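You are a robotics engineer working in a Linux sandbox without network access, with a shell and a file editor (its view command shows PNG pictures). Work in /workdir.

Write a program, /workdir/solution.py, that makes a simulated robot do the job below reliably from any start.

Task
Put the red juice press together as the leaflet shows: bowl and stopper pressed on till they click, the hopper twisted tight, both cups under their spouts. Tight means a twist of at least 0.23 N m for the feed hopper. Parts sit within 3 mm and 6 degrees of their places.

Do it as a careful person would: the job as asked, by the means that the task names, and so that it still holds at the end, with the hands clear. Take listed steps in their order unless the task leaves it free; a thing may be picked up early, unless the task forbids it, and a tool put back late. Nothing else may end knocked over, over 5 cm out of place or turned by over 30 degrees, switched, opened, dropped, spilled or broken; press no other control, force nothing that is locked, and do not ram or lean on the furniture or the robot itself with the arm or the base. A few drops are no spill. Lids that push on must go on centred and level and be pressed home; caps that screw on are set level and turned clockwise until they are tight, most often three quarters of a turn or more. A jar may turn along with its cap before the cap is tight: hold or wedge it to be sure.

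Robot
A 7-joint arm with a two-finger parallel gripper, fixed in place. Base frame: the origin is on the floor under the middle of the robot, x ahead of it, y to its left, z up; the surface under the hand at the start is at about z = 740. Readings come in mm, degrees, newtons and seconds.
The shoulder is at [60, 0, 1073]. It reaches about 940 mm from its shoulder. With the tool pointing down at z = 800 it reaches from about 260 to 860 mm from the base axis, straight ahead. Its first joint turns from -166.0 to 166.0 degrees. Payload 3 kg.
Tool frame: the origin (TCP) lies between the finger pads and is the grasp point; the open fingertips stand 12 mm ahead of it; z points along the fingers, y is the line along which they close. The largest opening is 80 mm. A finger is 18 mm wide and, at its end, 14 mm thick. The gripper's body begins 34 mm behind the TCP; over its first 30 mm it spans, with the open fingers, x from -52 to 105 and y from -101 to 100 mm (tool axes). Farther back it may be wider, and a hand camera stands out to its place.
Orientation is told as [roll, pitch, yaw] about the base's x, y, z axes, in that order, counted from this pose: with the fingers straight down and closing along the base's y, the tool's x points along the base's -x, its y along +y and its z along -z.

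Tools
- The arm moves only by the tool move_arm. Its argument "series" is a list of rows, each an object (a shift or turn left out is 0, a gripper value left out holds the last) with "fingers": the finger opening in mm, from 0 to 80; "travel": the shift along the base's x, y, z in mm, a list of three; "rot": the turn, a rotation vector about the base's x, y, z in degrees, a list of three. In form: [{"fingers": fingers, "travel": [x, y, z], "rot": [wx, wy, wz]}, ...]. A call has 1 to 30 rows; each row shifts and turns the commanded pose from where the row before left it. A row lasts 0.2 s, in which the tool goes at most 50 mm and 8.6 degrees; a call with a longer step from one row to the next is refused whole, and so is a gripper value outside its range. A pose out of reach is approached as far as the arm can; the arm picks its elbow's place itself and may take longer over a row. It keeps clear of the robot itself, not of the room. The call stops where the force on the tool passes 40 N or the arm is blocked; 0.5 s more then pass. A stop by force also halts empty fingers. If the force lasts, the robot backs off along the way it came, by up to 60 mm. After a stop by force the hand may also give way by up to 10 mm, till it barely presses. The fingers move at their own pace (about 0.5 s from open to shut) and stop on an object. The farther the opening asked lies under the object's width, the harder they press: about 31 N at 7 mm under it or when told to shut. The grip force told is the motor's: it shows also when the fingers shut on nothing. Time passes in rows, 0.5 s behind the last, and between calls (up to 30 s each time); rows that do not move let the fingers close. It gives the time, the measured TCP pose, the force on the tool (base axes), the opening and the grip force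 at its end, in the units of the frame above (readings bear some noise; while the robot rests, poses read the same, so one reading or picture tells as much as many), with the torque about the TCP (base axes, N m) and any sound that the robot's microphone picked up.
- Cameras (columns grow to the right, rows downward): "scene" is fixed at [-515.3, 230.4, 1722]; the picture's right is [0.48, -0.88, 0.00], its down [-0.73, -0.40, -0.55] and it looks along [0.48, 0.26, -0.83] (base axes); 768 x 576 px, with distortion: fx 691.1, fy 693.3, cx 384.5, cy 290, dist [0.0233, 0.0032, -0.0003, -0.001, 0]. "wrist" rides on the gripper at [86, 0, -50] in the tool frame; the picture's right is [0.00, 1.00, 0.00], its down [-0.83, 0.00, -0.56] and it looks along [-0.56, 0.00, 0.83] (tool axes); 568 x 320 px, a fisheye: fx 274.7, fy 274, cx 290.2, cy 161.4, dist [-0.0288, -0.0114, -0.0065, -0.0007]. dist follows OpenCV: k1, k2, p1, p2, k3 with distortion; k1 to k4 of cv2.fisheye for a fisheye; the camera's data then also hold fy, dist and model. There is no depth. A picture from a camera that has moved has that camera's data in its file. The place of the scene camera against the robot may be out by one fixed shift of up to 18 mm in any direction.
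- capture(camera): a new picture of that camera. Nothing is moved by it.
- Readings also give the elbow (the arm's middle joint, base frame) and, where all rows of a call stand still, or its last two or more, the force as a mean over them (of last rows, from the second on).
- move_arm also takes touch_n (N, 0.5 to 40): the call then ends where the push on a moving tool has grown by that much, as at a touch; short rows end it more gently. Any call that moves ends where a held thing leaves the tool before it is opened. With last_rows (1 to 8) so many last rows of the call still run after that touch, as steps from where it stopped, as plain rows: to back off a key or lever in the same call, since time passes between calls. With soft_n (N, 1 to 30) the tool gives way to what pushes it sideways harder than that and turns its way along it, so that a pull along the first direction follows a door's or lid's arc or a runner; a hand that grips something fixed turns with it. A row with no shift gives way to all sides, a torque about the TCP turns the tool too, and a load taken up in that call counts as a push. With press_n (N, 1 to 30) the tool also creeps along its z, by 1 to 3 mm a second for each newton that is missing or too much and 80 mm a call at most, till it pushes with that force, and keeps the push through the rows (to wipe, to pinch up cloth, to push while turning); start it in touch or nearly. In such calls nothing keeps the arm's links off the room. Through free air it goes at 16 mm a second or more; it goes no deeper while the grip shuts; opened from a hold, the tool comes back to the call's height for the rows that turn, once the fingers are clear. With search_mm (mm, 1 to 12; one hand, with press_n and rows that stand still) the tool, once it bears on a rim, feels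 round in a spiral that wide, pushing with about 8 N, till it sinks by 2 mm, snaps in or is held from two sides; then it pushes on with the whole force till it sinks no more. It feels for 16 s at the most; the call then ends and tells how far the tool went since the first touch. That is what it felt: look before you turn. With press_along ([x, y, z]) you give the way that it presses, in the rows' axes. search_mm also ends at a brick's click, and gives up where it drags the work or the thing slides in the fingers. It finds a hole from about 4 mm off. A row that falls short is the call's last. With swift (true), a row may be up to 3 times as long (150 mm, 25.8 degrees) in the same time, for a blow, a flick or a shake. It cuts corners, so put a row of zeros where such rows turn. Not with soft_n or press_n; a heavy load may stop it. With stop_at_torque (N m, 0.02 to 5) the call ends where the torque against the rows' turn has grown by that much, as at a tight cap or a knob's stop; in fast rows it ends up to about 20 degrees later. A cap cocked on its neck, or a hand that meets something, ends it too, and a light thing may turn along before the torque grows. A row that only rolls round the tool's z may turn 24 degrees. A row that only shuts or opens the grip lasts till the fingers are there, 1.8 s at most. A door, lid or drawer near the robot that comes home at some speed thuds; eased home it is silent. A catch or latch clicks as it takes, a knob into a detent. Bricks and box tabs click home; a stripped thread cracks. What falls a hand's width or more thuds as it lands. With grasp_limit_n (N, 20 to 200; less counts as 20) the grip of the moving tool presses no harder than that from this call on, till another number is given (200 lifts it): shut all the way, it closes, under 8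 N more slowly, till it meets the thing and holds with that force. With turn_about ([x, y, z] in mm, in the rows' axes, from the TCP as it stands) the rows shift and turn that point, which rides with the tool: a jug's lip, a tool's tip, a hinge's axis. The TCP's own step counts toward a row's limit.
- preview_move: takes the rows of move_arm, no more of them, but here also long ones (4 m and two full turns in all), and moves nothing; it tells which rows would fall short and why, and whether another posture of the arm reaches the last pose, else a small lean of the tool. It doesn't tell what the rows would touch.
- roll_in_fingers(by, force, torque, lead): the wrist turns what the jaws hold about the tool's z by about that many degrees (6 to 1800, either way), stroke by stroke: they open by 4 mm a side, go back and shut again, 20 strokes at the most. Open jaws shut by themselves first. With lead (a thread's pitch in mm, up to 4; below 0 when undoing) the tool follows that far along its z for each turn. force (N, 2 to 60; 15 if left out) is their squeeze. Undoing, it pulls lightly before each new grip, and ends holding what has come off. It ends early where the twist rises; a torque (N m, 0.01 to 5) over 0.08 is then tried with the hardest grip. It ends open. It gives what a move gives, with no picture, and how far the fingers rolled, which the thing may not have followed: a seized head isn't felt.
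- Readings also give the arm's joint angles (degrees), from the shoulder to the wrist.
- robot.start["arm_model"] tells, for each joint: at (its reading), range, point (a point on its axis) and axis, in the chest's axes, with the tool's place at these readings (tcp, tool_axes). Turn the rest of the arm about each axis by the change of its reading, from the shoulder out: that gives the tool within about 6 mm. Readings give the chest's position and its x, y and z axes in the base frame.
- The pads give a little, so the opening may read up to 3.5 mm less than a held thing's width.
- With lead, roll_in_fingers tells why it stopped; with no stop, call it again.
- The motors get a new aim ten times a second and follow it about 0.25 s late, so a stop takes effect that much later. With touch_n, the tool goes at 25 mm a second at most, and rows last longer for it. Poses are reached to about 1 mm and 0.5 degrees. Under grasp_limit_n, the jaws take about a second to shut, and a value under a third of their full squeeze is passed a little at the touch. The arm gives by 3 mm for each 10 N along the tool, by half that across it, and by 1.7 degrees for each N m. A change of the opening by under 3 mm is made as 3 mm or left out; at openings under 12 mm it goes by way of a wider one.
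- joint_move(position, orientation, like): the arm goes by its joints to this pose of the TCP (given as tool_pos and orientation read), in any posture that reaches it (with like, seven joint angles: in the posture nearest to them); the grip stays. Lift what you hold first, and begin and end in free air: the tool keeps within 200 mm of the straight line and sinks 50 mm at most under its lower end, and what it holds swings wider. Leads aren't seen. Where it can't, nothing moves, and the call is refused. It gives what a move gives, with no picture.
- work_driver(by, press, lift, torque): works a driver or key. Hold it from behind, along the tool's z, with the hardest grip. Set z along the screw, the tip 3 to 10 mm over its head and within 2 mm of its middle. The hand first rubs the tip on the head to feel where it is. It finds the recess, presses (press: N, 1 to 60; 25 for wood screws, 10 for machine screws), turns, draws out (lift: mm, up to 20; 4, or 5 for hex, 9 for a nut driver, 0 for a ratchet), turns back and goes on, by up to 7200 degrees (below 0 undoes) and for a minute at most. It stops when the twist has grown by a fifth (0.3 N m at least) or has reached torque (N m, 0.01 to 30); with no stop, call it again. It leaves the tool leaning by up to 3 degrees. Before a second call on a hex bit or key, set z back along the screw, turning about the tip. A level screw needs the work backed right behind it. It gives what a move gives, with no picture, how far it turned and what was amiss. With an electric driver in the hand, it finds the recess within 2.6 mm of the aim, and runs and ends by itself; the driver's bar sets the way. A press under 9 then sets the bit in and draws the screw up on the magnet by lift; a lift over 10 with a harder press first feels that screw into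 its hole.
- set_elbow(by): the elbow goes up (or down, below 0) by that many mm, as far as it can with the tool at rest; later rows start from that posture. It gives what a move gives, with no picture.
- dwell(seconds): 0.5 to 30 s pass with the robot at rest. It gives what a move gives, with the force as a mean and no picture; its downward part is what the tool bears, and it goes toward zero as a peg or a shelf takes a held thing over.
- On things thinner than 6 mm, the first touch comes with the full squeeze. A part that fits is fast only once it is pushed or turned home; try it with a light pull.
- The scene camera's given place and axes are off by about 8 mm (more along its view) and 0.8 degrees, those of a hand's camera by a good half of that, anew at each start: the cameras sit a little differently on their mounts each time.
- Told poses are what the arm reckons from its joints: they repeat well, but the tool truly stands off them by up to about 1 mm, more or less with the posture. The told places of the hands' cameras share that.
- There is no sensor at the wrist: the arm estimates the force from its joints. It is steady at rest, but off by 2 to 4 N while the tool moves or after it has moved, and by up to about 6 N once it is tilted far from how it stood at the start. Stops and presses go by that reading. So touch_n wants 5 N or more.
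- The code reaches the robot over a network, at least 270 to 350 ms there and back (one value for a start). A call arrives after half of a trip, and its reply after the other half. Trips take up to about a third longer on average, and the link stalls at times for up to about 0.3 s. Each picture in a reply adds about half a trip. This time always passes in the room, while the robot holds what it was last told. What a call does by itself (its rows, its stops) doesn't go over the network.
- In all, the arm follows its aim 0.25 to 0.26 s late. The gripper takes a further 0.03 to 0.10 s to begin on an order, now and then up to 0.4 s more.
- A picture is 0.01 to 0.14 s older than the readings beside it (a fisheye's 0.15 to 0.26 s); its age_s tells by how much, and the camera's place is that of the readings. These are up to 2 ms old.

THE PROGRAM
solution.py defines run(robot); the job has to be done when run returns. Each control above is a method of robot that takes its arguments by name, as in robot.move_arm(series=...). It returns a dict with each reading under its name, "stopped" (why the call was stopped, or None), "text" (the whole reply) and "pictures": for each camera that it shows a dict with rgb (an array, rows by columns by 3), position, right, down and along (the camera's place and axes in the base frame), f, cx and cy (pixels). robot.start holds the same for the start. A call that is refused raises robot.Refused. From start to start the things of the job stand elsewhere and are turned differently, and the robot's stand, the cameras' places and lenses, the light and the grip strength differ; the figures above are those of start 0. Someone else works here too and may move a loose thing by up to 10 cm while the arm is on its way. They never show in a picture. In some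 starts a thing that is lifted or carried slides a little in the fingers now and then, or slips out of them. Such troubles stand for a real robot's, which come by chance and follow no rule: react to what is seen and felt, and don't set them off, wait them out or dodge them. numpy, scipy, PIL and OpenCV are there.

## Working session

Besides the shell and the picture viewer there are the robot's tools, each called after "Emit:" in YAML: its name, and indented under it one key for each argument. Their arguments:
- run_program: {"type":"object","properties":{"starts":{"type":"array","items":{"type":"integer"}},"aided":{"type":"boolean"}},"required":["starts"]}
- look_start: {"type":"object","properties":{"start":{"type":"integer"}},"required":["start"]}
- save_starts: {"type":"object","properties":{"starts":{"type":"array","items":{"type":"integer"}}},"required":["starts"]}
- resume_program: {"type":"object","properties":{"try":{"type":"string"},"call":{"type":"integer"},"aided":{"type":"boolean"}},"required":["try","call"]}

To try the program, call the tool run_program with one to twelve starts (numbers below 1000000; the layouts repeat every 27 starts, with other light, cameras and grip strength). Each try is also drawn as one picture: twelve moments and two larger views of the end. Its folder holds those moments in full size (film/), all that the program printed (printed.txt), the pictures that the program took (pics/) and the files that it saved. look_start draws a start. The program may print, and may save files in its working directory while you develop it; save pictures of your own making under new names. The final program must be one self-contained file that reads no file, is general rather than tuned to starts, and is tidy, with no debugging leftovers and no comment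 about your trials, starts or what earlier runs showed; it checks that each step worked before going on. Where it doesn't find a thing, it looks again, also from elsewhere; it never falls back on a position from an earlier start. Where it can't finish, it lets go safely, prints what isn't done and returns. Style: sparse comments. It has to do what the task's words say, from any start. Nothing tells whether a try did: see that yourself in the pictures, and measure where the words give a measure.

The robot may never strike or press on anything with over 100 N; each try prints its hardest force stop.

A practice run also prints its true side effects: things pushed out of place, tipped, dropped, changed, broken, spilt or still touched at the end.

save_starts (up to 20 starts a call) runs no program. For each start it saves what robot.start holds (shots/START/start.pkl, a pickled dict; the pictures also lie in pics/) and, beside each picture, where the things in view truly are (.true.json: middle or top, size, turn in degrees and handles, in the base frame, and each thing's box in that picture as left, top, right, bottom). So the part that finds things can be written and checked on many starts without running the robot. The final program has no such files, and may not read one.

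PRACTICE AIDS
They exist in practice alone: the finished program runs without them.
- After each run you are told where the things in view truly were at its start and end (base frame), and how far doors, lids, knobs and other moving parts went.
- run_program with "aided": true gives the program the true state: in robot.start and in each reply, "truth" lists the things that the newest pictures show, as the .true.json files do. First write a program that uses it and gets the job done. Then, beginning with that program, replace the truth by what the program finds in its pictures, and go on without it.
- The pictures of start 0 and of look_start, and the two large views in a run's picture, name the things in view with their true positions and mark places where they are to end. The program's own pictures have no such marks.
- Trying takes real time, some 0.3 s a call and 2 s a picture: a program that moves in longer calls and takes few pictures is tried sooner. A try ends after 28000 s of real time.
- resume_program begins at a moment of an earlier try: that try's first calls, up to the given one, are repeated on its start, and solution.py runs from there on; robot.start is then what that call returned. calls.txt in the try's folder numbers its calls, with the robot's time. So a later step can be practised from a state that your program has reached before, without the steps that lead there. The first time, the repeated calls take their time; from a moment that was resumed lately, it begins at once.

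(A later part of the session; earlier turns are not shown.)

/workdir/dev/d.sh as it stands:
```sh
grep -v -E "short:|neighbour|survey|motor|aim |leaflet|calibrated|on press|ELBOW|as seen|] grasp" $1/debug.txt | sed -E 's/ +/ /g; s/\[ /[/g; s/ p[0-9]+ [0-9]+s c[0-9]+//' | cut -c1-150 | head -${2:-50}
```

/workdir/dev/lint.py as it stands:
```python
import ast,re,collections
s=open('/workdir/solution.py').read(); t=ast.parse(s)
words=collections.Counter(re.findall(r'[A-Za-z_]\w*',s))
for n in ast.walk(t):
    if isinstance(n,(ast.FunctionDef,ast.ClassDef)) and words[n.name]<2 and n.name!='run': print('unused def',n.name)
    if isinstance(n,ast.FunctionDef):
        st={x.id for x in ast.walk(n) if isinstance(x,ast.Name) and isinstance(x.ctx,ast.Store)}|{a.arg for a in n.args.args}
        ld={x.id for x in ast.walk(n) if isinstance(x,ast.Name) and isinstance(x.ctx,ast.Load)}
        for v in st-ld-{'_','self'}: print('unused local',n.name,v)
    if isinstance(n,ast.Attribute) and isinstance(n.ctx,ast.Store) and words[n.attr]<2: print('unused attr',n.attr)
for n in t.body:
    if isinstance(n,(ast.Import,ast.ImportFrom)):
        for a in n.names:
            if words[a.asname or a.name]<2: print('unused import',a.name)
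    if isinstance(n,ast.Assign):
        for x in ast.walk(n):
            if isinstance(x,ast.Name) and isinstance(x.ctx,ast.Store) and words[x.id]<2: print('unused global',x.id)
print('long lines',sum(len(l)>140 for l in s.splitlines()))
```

```bash
cd /workdir && sh dev/d.sh runs/099_start26 400 | awk '/DROP/{f=1} f' | grep -v "twisted\|centre" | head -120; sh dev/d.sh runs/099_start7 400 | grep -B22 -A8 "does not go in"
```

```text
 [311] DROP hopper <[363.2 469.5 1054.9] [-127.7 -4.2 3. ] err[-1.7 6.8 64. ] tilt 175/10> [-10.58 -8.73 315.31]
hopper: it slipped out of the fingers (test)
 [322] verify juice cup <[362.2 377.4 751.7] [0.1 -0.1 37.3] err[0.2 0.4 -0.3] tilt 0/0> 0.28 True
 [331] verify pulp cup <[470.3 459.2 751.8] [-0.2 -0.1 37.3] err[0.2 -0.7 -0.2] tilt 0/0> 0.33 True
 [340] verify hopper <[363.4 464.8 918.8] [4.7 -1.4 37.2] err[0.5 1.7 1.7] tilt 5/10> 0.12 False
 [340] plan 54 0.00 0.00 <[363.5 460.3 972.6] [-13.5 4.8 0.1]> <[366.3 482.8 965.5] [37.2 0. -0. ]>
 [345] before grasp hopper <[363.1 465.1 918.6] [4.7 -1.4 37.2] err[0.2 2. 1.4] tilt 5/10> 0.31 0.21 [-0.26 0.26 -0.26]
 [349] gripped 48.50 [2.1 -0.1 -3. ]
 [354] inspect hopper <[366.4 482.4 946.4] [0.1 -0.1 87.5] err[0.5 -0.7 1.4] tilt 0/2> 0.51 0.62 [0.03 0.6 -1.53]
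 HEARD pop 356
 [356] lowered 4.95 [-0.6 0.1 -5.2] True
 [356] inserted hopper <[366.3 482.9 916.5] [0. -0. 88.] err[0.4 -0.1 1.5] tilt 0/0> 4.95
 [368] verify hopper <[366. 482.9 914.2] [-0. -0. 37.3] err[0. -0.1 -0.8] tilt 0/0> 0.51 True
 [380] bowl bowl <[366.2 483. 837.5] [0. -0. 37.1] err[-0.2 0.2 -0.5] tilt 0/0 yaw 0.1>
 [385] hopper hopper <[366.2 482.6 914.6] [0. -0. 37.3] err[0.2 -0.4 -0.4] tilt 0/0> 0.69 0.00
 [393] pressed 954.50 [-0.8 1.7 16.8] False 1.01 570.61
 [399] gripped 48.60 [-1. 1.6 17. ] [-0.08, 0.09, 0.07] [-0.21 0.25 43.21]
 [412] pressed 953.30 [-2.7 -2.6 25.6] False -3.64 570.17
 HEARD snap 413
 [429] bowl bowl <[366.4 482.8 837.8] [0. -0. 37.4] err[0.1 0.1 -0.2] tilt 0/0 yaw 0.4>
 [434] hopper hopper <[367.1 482.6 914.9] [0. -0. 37.3] err[1.1 -0.4 -0.1] tilt 0/0> 0.72 0.00
 [442] pressed 954.70 [-0.2 -3.4 17.7] False -2.98 570.70
 [449] gripped 48.30 [0.2 -3.1 17. ] [-0.05, 0.27, 0.09] [0.72 0.47 43.51]
 HEARD pop 453
 STOP stopped in row 10: the torque grew by the amount asked; the commanded pose is now the meas 453
 [468] bowl bowl <[365.9 483.6 837.5] [0. -0. 37.4] err[0.6 0.9 -0.5] tilt 0/0 yaw -0.6>
 [473] hopper hopper <[365.6 483.2 911.9] [0. -0. 37.3] err[0.6 0.2 0.9] tilt 0/0> 0.68 0.00
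 [480] pressed 951.40 [-1.6 -0.7 15.1] False -1.45 570.76
 [486] gripped 48.80 [-2.2 -0.3 15.2] [0.18, -0.42, -0.05] [-0.39 0.81 40.16]
 STOP stopped in row 2: the force on the tool passed its limit at 40 N (the readings are from af 500
 [500] pressed 951.60 [-0.4 -0.4 -1.6] False -0.55 571.99
 HEARD snap 502
 STOP stopped in row 2: the force on the tool passed its limit at 40 N (the readings are from af 503
 [517] bowl bowl <[366.6 483.1 837.7] [0. -0. 38.4] err[0.4 0.4 -0.3] tilt 0/0 yaw -0.6>
 [522] hopper hopper <[366.5 483.1 914.9] [0. -0. 37.2] err[0.5 0.1 -0.1] tilt 0/0> 0.73 0.00
 [534] pressed 954.60 [1.6 -3.8 15.8] False -2.35 571.87
 [540] gripped 48.60 [0.9 -4.5 17.6] [-0.09, 0.38, -0.09] [0.36 0.26 43.63]
 HEARD pop 542
 [558] bowl bowl <[366.3 484. 837.6] [0. -0. 38.3] err[0.1 0.4 -0.4] tilt 0/0 yaw 0.3>
 [563] hopper hopper <[366.4 483.9 912.1] [0. -0. 37.3] err[0.4 -0.1 0.1] tilt 0/0> 0.66 0.00
 [573] pressed 952.00 [-1.8 -0.1 17.1] False -1.05 571.17
 [580] gripped 48.60 [-1.6 -0.2 18.9] [0.08, 0.04, 0.04] [0.49 0.96 40.74]
 STOP stopped in row 2: the force on the tool passed its limit at 40 N (the readings are from af 594
 [594] pressed 952.10 [-0.5 -1. -1.3] False -1.11 572.31
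 HEARD snap 596
 [612] bowl bowl <[366.6 483.2 837.8] [0. -0. 37.5] err[0.3 0.5 -0.2] tilt 0/0 yaw -0.5>
 [617] hopper hopper <[367.1 483. 914.9] [0. -0. 37.2] err[1.1 0. -0.1] tilt 0/0> 0.71 0.00
 [624] pressed 954.70 [0.6 -1.8 16. ] False -1.20 571.30
 [631] gripped 48.50 [0.8 -1.5 15.5] [-0.12, 0.18, 0.04] [0.7 0.3 43.58]
 HEARD pop 635
 [651] bowl bowl <[366.3 484.1 837.4] [0. -0. 28.1] err[0.4 0.4 -0.6] tilt 0/0 yaw 0.1>
 [656] hopper hopper <[366.1 483.9 911.6] [0. -0. 37.3] err[0.1 -0.1 0.6] tilt 0/0> 0.70 0.00
 [664] pressed 951.50 [1.6 0.8 16.2] False 1.53 571.23
 [671] gripped 48.60 [-1.1 0.5 18.4] [-0.04, 0.16, 0.01] [-0.14 0.99 40.22]
 [687] pressed 951.40 [2.1 -2.5 25.5] False -0.99 570.54
 HEARD snap 689
 STOP stopped in row 17: the force on the tool passed its limit at 40 N (the readings are from a 689
 [703] bowl bowl <[366.5 483.4 837.6] [0. -0. 37.9] err[0.2 0.7 -0.4] tilt 0/0 yaw -0.1>
 [708] hopper hopper <[366.9 483.3 915.1] [0. -0. 37.2] err[0.9 -0.7 0.1] tilt 0/0> 0.72 0.00
 [718] pressed 954.70 [0.6 -1.8 17.9] False -1.20 572.09
 [725] gripped 48.60 [1.2 -2.1 18.5] [-0.15, 0.33, -0.03] [0.65 0.44 43.77]
 HEARD pop 728
 [744] bowl bowl <[366.4 484.3 837.4] [0. -0. 37.] err[0. 0.5 -0.6] tilt 0/0 yaw 0.0>
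 [749] hopper hopper <[366. 484.2 911.7] [0. -0. 37.2] err[0. 0.2 -0.3] tilt 0/0> 0.70 0.00
 [757] pressed 951.60 [0.8 0.6 14.2] False 0.93 571.44
 [763] gripped 48.30 [-2. 0. 16.3] [-0.04, -0.23, 0.14] [0.13 0.76 40.25]
 STOP stopped in row 2: the force on the tool passed its limit at 40 N (the readings are from af 777
 [777] pressed 951.80 [-0.4 0.4 -3.1] False 0.12 572.49
 HEARD snap 779
 [795] bowl bowl <[366.6 483.4 837.6] [0. -0. 38.7] err[0.5 0.8 -0.4] tilt 0/0 yaw -0.3>
 [800] hopper hopper <[367. 483.2 915. ] [0. -0. 37.2] err[1. -0.8 -0. ] tilt 0/0> 0.71 0.00
 [811] pressed 954.50 [-0.9 -2.3 15.5] False -2.42 572.74
 [817] gripped 47.90 [-1.2 -3.1 15.2] [-0.03, 0.13, -0.18] [0.32 0.42 43.55]
 HEARD pop 818
 [833] bowl bowl <[366.4 484.3 837.8] [0. -0. 38.4] err[0.3 0.7 -0.2] tilt 0/0 yaw 0.4>
 [838] hopper hopper <[366.4 484. 912.4] [0. -0. 37.2] err[0.4 0. 0.4] tilt 0/0> 0.67 0.00
 [845] pressed 952.30 [-0.2 -2.7 15.4] False -2.39 571.68
 [852] gripped 48.80 [-2.7 -2.3 15.7] [0.07, 0.05, 0.08] [-0.22 0.53 41.02]
 [868] pressed 952.30 [-2.5 -2.3 24.6] False -3.28 571.03
 HEARD snap 870
 [886] bowl bowl <[366.8 483.4 837.6] [0. -0. 37.] err[0.4 0.6 -0.4] tilt 0/0 yaw -0.0>
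 [891] hopper hopper <[367. 483.4 915. ] [0. -0. 37.2] err[1. -0.6 -0. ] tilt 0/0> 0.73 0.00
 [902] pressed 954.60 [-1. -3.3 15.8] False -3.32 572.57
 [909] gripped 48.60 [2.2 -1.4 15. ] [-0.01, 0.51, -0.04] [0.6 0.19 43.66]
 HEARD pop 913
 [929] bowl bowl <[366.6 484.5 837.3] [0. -0. 28.1] err[-0.2 0.8 -0.7] tilt 0/0 yaw 0.1>
 [934] hopper hopper <[366.6 484.6 911.5] [0. -0. 37.2] err[0.6 -0.4 0.5] tilt 0/0> 0.69 0.00
 [947] pressed 951.30 [-0.8 -1.2 17. ] False -1.44 571.77
 [954] gripped 48.80 [-0.8 -0.9 17.6] [-0.01, -0.25, -0.07] [1.22 0.93 40.06]
 [970] pressed 951.60 [-2.9 -2. 25.8] False -3.24 571.22
 STOP stopped in row 7: the force on the tool passed its limit at 40 N (the readings are from af 972
 [986] bowl bowl <[367.3 483.7 837.8] [0. -0. 37.7] err[0. 1. -0.2] tilt 0/0 yaw 0.7>
 [991] hopper hopper <[367.7 483.4 913.9] [0. -0. 37.2] err[0.7 -0.6 -0.1] tilt 0/0> 0.70 0.00
 [1003] pressed 953.70 [1.4 -2.2 18. ] False -1.10 571.91
 [1009] gripped 48.80 [0. -1.9 19. ] [0.37, 0.28, -0.06] [1.04 0.07 42.35]
 [1023] pressed 952.50 [-3.1 -1.9 25.9] False -3.27 571.50
 [1041] bowl bowl <[367.2 483.7 837.8] [0. -0. 37.4] err[-0.1 -0. -0.2] tilt 0/0 yaw 0.4>
 [1046] hopper hopper <[367.4 483.4 914.4] [0. -0. 37.2] err[0.4 -0.6 0.4] tilt 0/0> 0.70 0.00
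 [1059] pressed 954.10 [-0.3 1.2 16.7] False 0.85 571.43
 [1066] gripped 48.50 [-2.2 1.6 16.9] [0.05, 0.12, -0.02] [1.38 0.51 42.55]
 STOP stopped in row 2: the force on the tool passed its limit at 40 N (the readings are from af 1080
 [1080] pressed 954.20 [-0.9 1.6 -0.7] False 0.87 572.62
 HEARD snap 1081
 STOP stopped in row 2: the force on the tool passed its limit at 40 N (the readings are from af 1083
 [1097] bowl bowl <[367. 483.7 837.6] [0. -0. 36.8] err[0.6 0.9 -0.4] tilt 0/0 yaw -0.2>
 [1102] hopper hopper <[366.9 483.6 915.1] [0. -0. 37.2] err[0.9 -0.4 0.1] tilt 0/0> 0.72 0.00
 [1113] pressed 954.40 [-0.4 -2.2 15.8] False -2.07 572.68
 [1120] gripped 48.10 [1.5 -7.6 16.8] [0.19, 0.35, -0.04] [0.21 0.38 43.43]
 STOP stopped in row 10: the torque grew by the amount asked; the commanded pose is now the meas 1124
 STOP stopped in row 3: the torque grew by the amount asked; the commanded pose is now the measu 1125
 [1139] locate pusher <[610.5 385.4 748.1] [0. 0. 0.] err[0.5 -0.6 0.1] tilt 0/0> 0.37
 [1139] plan 73 0.00 0.00 <[610.5 385.4 825.1] [6.5 0. 0. ]> <[366.8 483.8 1004.3] [37.2 0. -0. ]>
 [1143] before grasp pusher <[610.8 385.4 748.1] [0. 0. 0.] err[0.8 -0.6 0.1] tilt 0/0> 0.53 0.31 [0.29 0.04 -0.03]
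 [1147] gripped 26.80 [0.5 0.5 0.3]
 [1154] inspect pusher <[366.3 483.9 1010.1] [0.3 0.1 30.6] err[0.4 -0.2 0.1] tilt 0/0> 0.52 0.60 [-0.48 -0.83 -0.13]
 [1156] lowered 0.41 [0.3 1.8 0.2] True
 [1156] inserted pusher <[367.3 483.9 927.7] [0.2 0.1 30.6] err[0.4 -0.2 -0.3] tilt 0/0> 0.41
 [1167] verify pusher <[366.8 483.5 927.7] [0.2 0.3 37.1] err[0.1 -0.5 -0.3] tilt 0/0> 0.16 True
 [1179] bowl bowl <[366.8 483.8 837.6] [-0. -0. 36.9] err[0.4 1. -0.4] tilt 0/0 yaw -0.1>
 [1189] locate stopper <[93.4 795.5 747.9] [0. -0. -0.] err[0.4 0.5 -0.1] tilt 0/0> 0.70
 [158] search bowl <[-301.8 587.8 746.7] [-0. -0. 17.5] err[0.5 0.3 -1.3] tilt 0/0 yaw -0.5> 0.20
 [169] locate bowl <[-302.1 588.1 746.4] [0. 0. 17.5] err[0.2 0.6 -1.6] tilt 0/0 yaw -0.5> 0.13
 [169] plan 74 0.00 0.00 <[-302.1 588.1 826.4] [-78. 0. 0.]> <[38. 581.1 916.3] [-102.2 -0. -0. ]>
 [174] before grasp bowl <[-302.2 587.9 746.4] [0. 0. 17.5] err[0.1 0.4 -1.6] tilt 0/0 yaw -0.5> 0.40 0.09 [-0.05 -0.19 -0.03]
 [178] gripped 76.00 [0.3 0. -1.6]
 [185] inspect bowl <[38.1 580.2 890.8] [-0.1 -0.1 -6.5] err[-0.2 -0.6 -2.2] tilt 0/0 yaw -0.5> 0.40 0.40 [-0.19 0.03 0.05]
 [188] lowered 1.28 [0.7 -1. -1.5] True
 HEARD snap 192
 [192] pressed 916.20 [1.1 -4. 19.6] True -4.04 579.86
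 [193] inserted bowl <[38.4 581.6 836.2] [0.2 -0.2 -6.5] err[0. 0.5 -1.8] tilt 0/0 yaw -0.5> -0.12
 [204] verify bowl <[38. 580.9 836.5] [-0.3 0. -6.4] err[-0.2 0.2 -1.5] tilt 0/0 yaw -0.4> 0.18 True
 [215] locate wiper cage <[-379.9 420.9 746.8] [0. 0. 0.] err[0.1 -0.1 -1.2] tilt 0/0> 0.36
 [215] plan 62 0.00 10.00 <[-379.4 421.7 813.8] [57.2 -8.4 5.4]> <[38.8 580.9 908.1] [-6.6 1.1 9.9]>
 STOP stopped in row 3: the arm was blocked (arm near the robot's body); the commanded pose is n 219
 [224] before grasp wiper cage <[-380. 420.9 746.5] [-0. 0. 0.] err[0. -0.1 -1.5] tilt 0/0> 0.70 0.27 [-0.13 -0.06 -0.32]
 [228] gripped 65.90 [-0.6 0.6 -2. ]
 [235] inspect wiper cage <[37.6 581.1 943.4] [-0. -0.1 -64. ] err[1.6 0.1 -1.6] tilt 0/1> 0.52 0.57 [-0.01 -0.33 -0.16]
 [237] lowered 70.82 [0.7 0.6 -2. ] True
 [238] lowered 70.43 [2.7 0.3 -1.2] True
 [243] inspect wiper cage <[37.4 580.2 942.7] [-0.2 0.1 -63.9] err[1.5 -0.7 -1.3] tilt 0/1> 0.52 0.55 [0.09 -0.11 -0.18]
 [245] lowered 70.28 [0.7 -0.2 -0.2] True
 [246] lowered 69.47 [1. 0.5 -1.8] True
wiper cage: it does not go in
 [252] inspect wiper cage <[-311.6 580.3 777.8] [-0.1 -0.2 -27. ] err[1.3 0.4 -2.2] tilt 0/0> 0.61 0.63 [-0.02 -0.19 0.1 ]
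 [254] lowered -1.48 [1.4 0.2 -1.2] True
 [277] locate wiper cage <[-314.1 580.2 746.7] [-0. -0. 0.] err[-0.1 -0.8 -1.3] tilt 0/0> 0.38
 [277] plan 62 0.00 0.00 <[-314.1 580.2 813.7] [-165.8 -0. -0. ]> <[37.8 580.9 908.3] [-6.5 -0. -0. ]>
 [282] before grasp wiper cage <[-314.2 580.1 746.3] [0. -0. 0.] err[-0.2 -0.9 -1.7] tilt 0/0> 0.72 0.29 [-0.07 -0.09 -0.36]
 [286] gripped 65.90 [1.6 0.5 -2.2]
 [294] inspect wiper cage <[38. 579.2 942.1] [-0.1 0.2 159.2] err[-0.1 -0.7 -1.9] tilt 0/0> 0.51 0.52 [0.01 0.09 -0.21]
 [297] lowered 1.10 [0.5 0.7 -0.3] True
```

```bash
cd /workdir && for r in "449,454" "540,543" "631,636" "725,729" "817,819" "909,914" "1120,1126"; do awk -v r=$r 'BEGIN{split(r,a,",")} $1>=a[1] && $1<=a[2]' runs/099_start26/trace.txt | sed -E "s/'press_along': \[[^]]*\]//; s/ce cup [^j]*//; s/ J \[[^]]*\]//; s/topper.*[0-9]\/[0-9]+//" | cut -c1-260; echo; done; grep -c "HEARD pop" runs/0[6-9]*/debug.txt | grep -v ":0" | sed 's/runs.//; s/.debug.txt//' | tr '\n' ' '
```

```text
449 move_arm {} [0 0 0] t757.9 [367.0, 483.3, 954.7] [-0.1, 0.1, 177.9] F [0.2, -3.1, 17.0] [-0.05, 0.27, 0.09] o 48.3 
450 move_arm {'press_n': 10, , 'stop_at_torque': 0.5} [-0.5  1.5  0. ] t764.0 [366.4, 482.4, 952.7] [-0.1, 0.0, 99.8] F [-3.1, -11.5, 11.8] [0.17, 0.01, 0.11] o 48.3 
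451 move_arm {'press_n': 10, , 'stop_at_torque': 0.33999999999999997} [0.1 0.2 0. ] t770.9 [366.3, 482.5, 952.3] [-0.1, -0.1, 88.2] F [-1.8, -7.0, 9.6] [0.03, 0.0, 0.22] o 48.3 
452 move_arm {'press_n': 10, , 'stop_at_torque': 0.33999999999999997} [0.2 0.2 0. ] t777.7 [366.5, 482.7, 951.8] [-0.1, -0.2, 76.2] F [-0.9, -8.5, 12.7] [0.03, 0.07, 0.22] o 48.3 
453 move_arm {'press_n': 10, , 'stop_at_torque': 0.33999999999999997} [0.2 0.2 0. ] t780.8 [365.6, 483.4, 951.7] [-0.1, -0.2, 73.6] F [-2.1, -2.5, -1.4] [0.21, -0.19, -0.01] o 48.3 
454 move_arm {} [0 0 0] t782.0 [366.6, 482.8, 951.7] [-0.1, -0.2, 73.6] F [0.0, -1.5, -2.1] [0.13, -0.15, 0.0] o 80.0 

540 move_arm {} [0 0 0] t923.5 [366.8, 483.4, 954.8] [-0.1, -0.3, 177.7] F [0.9, -4.5, 17.6] [-0.09, 0.38, -0.09] o 48.6 
541 move_arm {'press_n': 10, , 'stop_at_torque': 0.5} [-0.5  1.5  0. ] t930.3 [366.3, 482.9, 952.4] [-0.1, -0.4, 99.7] F [-2.7, -11.8, 11.4] [0.13, 0.13, 0.04] o 48.6 
542 move_arm {'press_n': 10, , 'stop_at_torque': 0.33999999999999997} [0.1 0.2 0. ] t937.1 [366.5, 484.1, 952.3] [-0.1, -0.3, 88.0] F [-0.7, -6.0, 8.6] [0.03, 0.07, 0.21] o 48.6 
543 move_arm {} [0.2 0.3 3.1] t938.2 [366.5, 484.1, 952.3] [-0.1, -0.3, 88.0] F [0.4, -4.2, 2.8] [-0.1, 0.06, 0.09] o 48.6 

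631 move_arm {} [0 0 0] t1084.3 [367.2, 483.5, 954.9] [-0.1, 0.1, 177.7] F [0.8, -1.5, 15.5] [-0.12, 0.18, 0.04] o 48.5 
632 move_arm {'press_n': 10, , 'stop_at_torque': 0.5} [-0.4  1.3  0. ] t1090.5 [366.8, 482.5, 952.9] [-0.1, 0.1, 99.8] F [0.8, -7.6, 9.9] [0.15, 0.33, 0.11] o 48.5 
633 move_arm {'press_n': 10, , 'stop_at_torque': 0.33999999999999997} [0.1 0.2 0. ] t1097.3 [366.6, 482.5, 952.5] [-0.1, 0.0, 88.0] F [-0.5, -7.0, 10.8] [0.01, 0.33, 0.15] o 48.5 
634 move_arm {'press_n': 10, , 'stop_at_torque': 0.33999999999999997} [0.1 0.2 0. ] t1104.5 [366.2, 482.8, 951.9] [-0.1, -0.1, 76.1] F [-3.5, -6.4, 11.6] [-0.11, 0.1, 0.22] o 48.5 
635 move_arm {'press_n': 10, , 'stop_at_torque': 0.33999999999999997} [0.2 0.1 0. ] t1113.0 [366.2, 483.8, 951.6] [-0.1, -0.2, 64.3] F [-1.2, -4.7, 11.9] [0.15, 0.11, 0.36] o 48.5 
636 move_arm {} [0.3 0.5 4.5] t1114.1 [366.1, 483.7, 951.6] [-0.1, -0.2, 64.0] F [-0.2, -0.6, 2.5] [-0.05, -0.01, 0.1] o 48.5 

725 move_arm {} [0 0 0] t1259.7 [367.1, 483.8, 955.0] [-0.1, 0.0, 177.6] F [1.2, -2.1, 18.5] [-0.15, 0.33, -0.03] o 48.6 
726 move_arm {'press_n': 10, , 'stop_at_torque': 0.5} [-0.5  1.4  0. ] t1265.8 [366.5, 482.9, 952.7] [-0.1, -0.1, 99.8] F [-2.0, -8.7, 11.9] [-0.18, 0.18, 0.01] o 48.6 
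727 move_arm {'press_n': 10, , 'stop_at_torque': 0.33999999999999997} [0.1 0.2 0. ] t1273.2 [366.4, 482.9, 952.3] [-0.1, -0.2, 88.1] F [-2.7, -10.7, 10.9] [0.0, 0.18, 0.17] o 48.6 
728 move_arm {'press_n': 10, , 'stop_at_torque': 0.33999999999999997} [0.2 0.2 0. ] t1280.4 [366.3, 484.0, 951.8] [-0.1, -0.2, 76.2] F [-1.6, -8.1, 11.4] [-0.03, 0.22, 0.15] o 48.6 
729 move_arm {} [0.3 0.5 4.3] t1281.5 [366.4, 484.5, 952.1] [-0.1, 0.0, 76.1] F [-2.8, -4.8, 3.3] [-0.03, 0.07, 0.21] o 48.6 

817 move_arm {} [0 0 0] t1429.5 [366.9, 483.8, 954.8] [-0.1, -0.1, 177.6] F [-1.2, -3.1, 15.2] [-0.03, 0.13, -0.18] o 47.9 
818 move_arm {'press_n': 10, , 'stop_at_torque': 0.5} [-0.4  1.3  0. ] t1439.5 [366.7, 484.0, 952.4] [-0.1, -0.2, 99.6] F [-2.3, -8.1, 12.3] [0.16, 0.41, 0.05] o 47.9 
819 move_arm {} [0.3 0.5 4.7] t1440.6 [366.7, 484.1, 952.4] [-0.1, -0.2, 99.6] F [-0.2, -5.0, 2.6] [0.25, 0.37, 0.01] o 47.9 

909 move_arm {} [0 0 0] t1588.0 [367.3, 483.7, 954.9] [-0.1, 0.2, 177.4] F [2.2, -1.4, 15.0] [-0.01, 0.51, -0.04] o 48.6 
910 move_arm {'press_n': 10, , 'stop_at_torque': 0.5} [-0.4  1.3  0. ] t1594.0 [366.7, 483.0, 952.9] [-0.1, 0.1, 99.5] F [-1.5, -10.7, 11.3] [0.28, 0.26, 0.01] o 48.6 
911 move_arm {'press_n': 10, , 'stop_at_torque': 0.33999999999999997} [0.1 0.2 0. ] t1600.9 [366.6, 483.0, 952.5] [-0.1, 0.1, 87.4] F [-3.5, -10.1, 11.8] [0.14, 0.16, 0.16] o 48.6 
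912 move_arm {'press_n': 10, , 'stop_at_torque': 0.33999999999999997} [0.1 0.2 0. ] t1607.8 [366.5, 483.2, 952.0] [-0.1, 0.0, 75.7] F [-2.6, -10.3, 13.3] [-0.04, 0.22, 0.34] o 48.6 
913 move_arm {'press_n': 10, , 'stop_at_torque': 0.33999999999999997} [0.2 0.1 0. ] t1614.7 [366.3, 484.4, 951.5] [-0.1, -0.2, 63.9] F [-2.9, -6.2, 10.5] [0.14, 0.13, 0.17] o 48.6 
914 move_arm {} [0.3 0.4 3.9] t1615.7 [366.3, 484.4, 951.5] [-0.1, -0.2, 63.6] F [-1.4, -3.2, 2.2] [0.17, 0.06, 0.04] o 48.6 

1120 move_arm {} [0 0 0] t1943.0 [367.0, 484.2, 954.7] [0.0, -0.1, 177.7] F [1.5, -7.6, 16.8] [0.19, 0.35, -0.04] o 48.1 
1121 move_arm {'press_n': 10, , 'stop_at_torque': 0.5} [-0.4  1.2  0. ] t1949.6 [366.9, 483.4, 952.7] [-0.1, -0.2, 99.9] F [-1.7, -11.0, 10.6] [0.29, 0.18, -0.03] o 48.1 
1122 move_arm {'press_n': 10, , 'stop_at_torque': 0.33999999999999997} [0.1 0.2 0. ] t1956.8 [366.8, 483.5, 952.3] [-0.1, -0.2, 88.1] F [-2.3, -11.3, 11.0] [0.28, 0.2, 0.12] o 48.1 
1123 move_arm {'press_n': 10, , 'stop_at_torque': 0.33999999999999997} [0.1 0.2 0. ] t1966.5 [366.7, 483.7, 951.8] [-0.1, -0.3, 75.8] F [0.9, -7.5, 9.9] [0.12, 0.35, 0.34] o 48.1 
1124 move_arm {'press_n': 10, , 'stop_at_torque': 0.33999999999999997} [0.2 0.1 0. ] t1969.2 [366.7, 483.7, 951.8] [-0.1, -0.4, 73.3] F [1.2, 0.4, -1.3] [0.02, 0.14, 0.18] o 48.1 
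1125 move_arm {'press_n': 10, , 'stop_at_torque': 0.33999999999999997} [-0.2  0.1  0. ] t1970.8 [366.7, 483.7, 951.8] [-0.1, -0.4, 73.3] F [0.4, 0.4, -0.6] [0.09, 0.12, 0.16] o 48.1 
1126 move_arm {} [0 0 0] t1972.0 [366.7, 483.7, 951.8] [-0.1, -0.4, 73.3] F [1.2, 0.5, -1.4] [0.07, 0.13, 0.12] o 80.0 

062_start120:1 062_start122:1 067_start150:4 069_start153:2 093_start13:1 093_start24:1 096_start3:1 098_start14:2 098_start22:1 098_start7:1 099_start26:7 
```

```bash
cd /workdir; ls; wc -l src/*.py; cat dev/final.sh; cat dev/build.sh
```

```text
dev
pics
runs
shots
solution.py
src
start0
  108 src/1_geometry.py
  134 src/2_shapes.py
   38 src/3_models.py
  217 src/4_vision.py
  229 src/5_arm.py
   80 src/6_parts.py
  321 src/7_bench.py
  634 src/8_job.py
 1761 total
cd /workdir; cat src/*.py | grep -vE '^\s*debug\(' > solution.py; python dev/lint.py; python -c "import ast;ast.parse(open('solution.py').read())"; grep -n debug solution.py; wc solution.py
cd /workdir; cat src/*.py dev/harness.py $1 > solution.py; python -m pyflakes solution.py 2>/dev/null; python -c "import ast;ast.parse(open('solution.py').read())"
```

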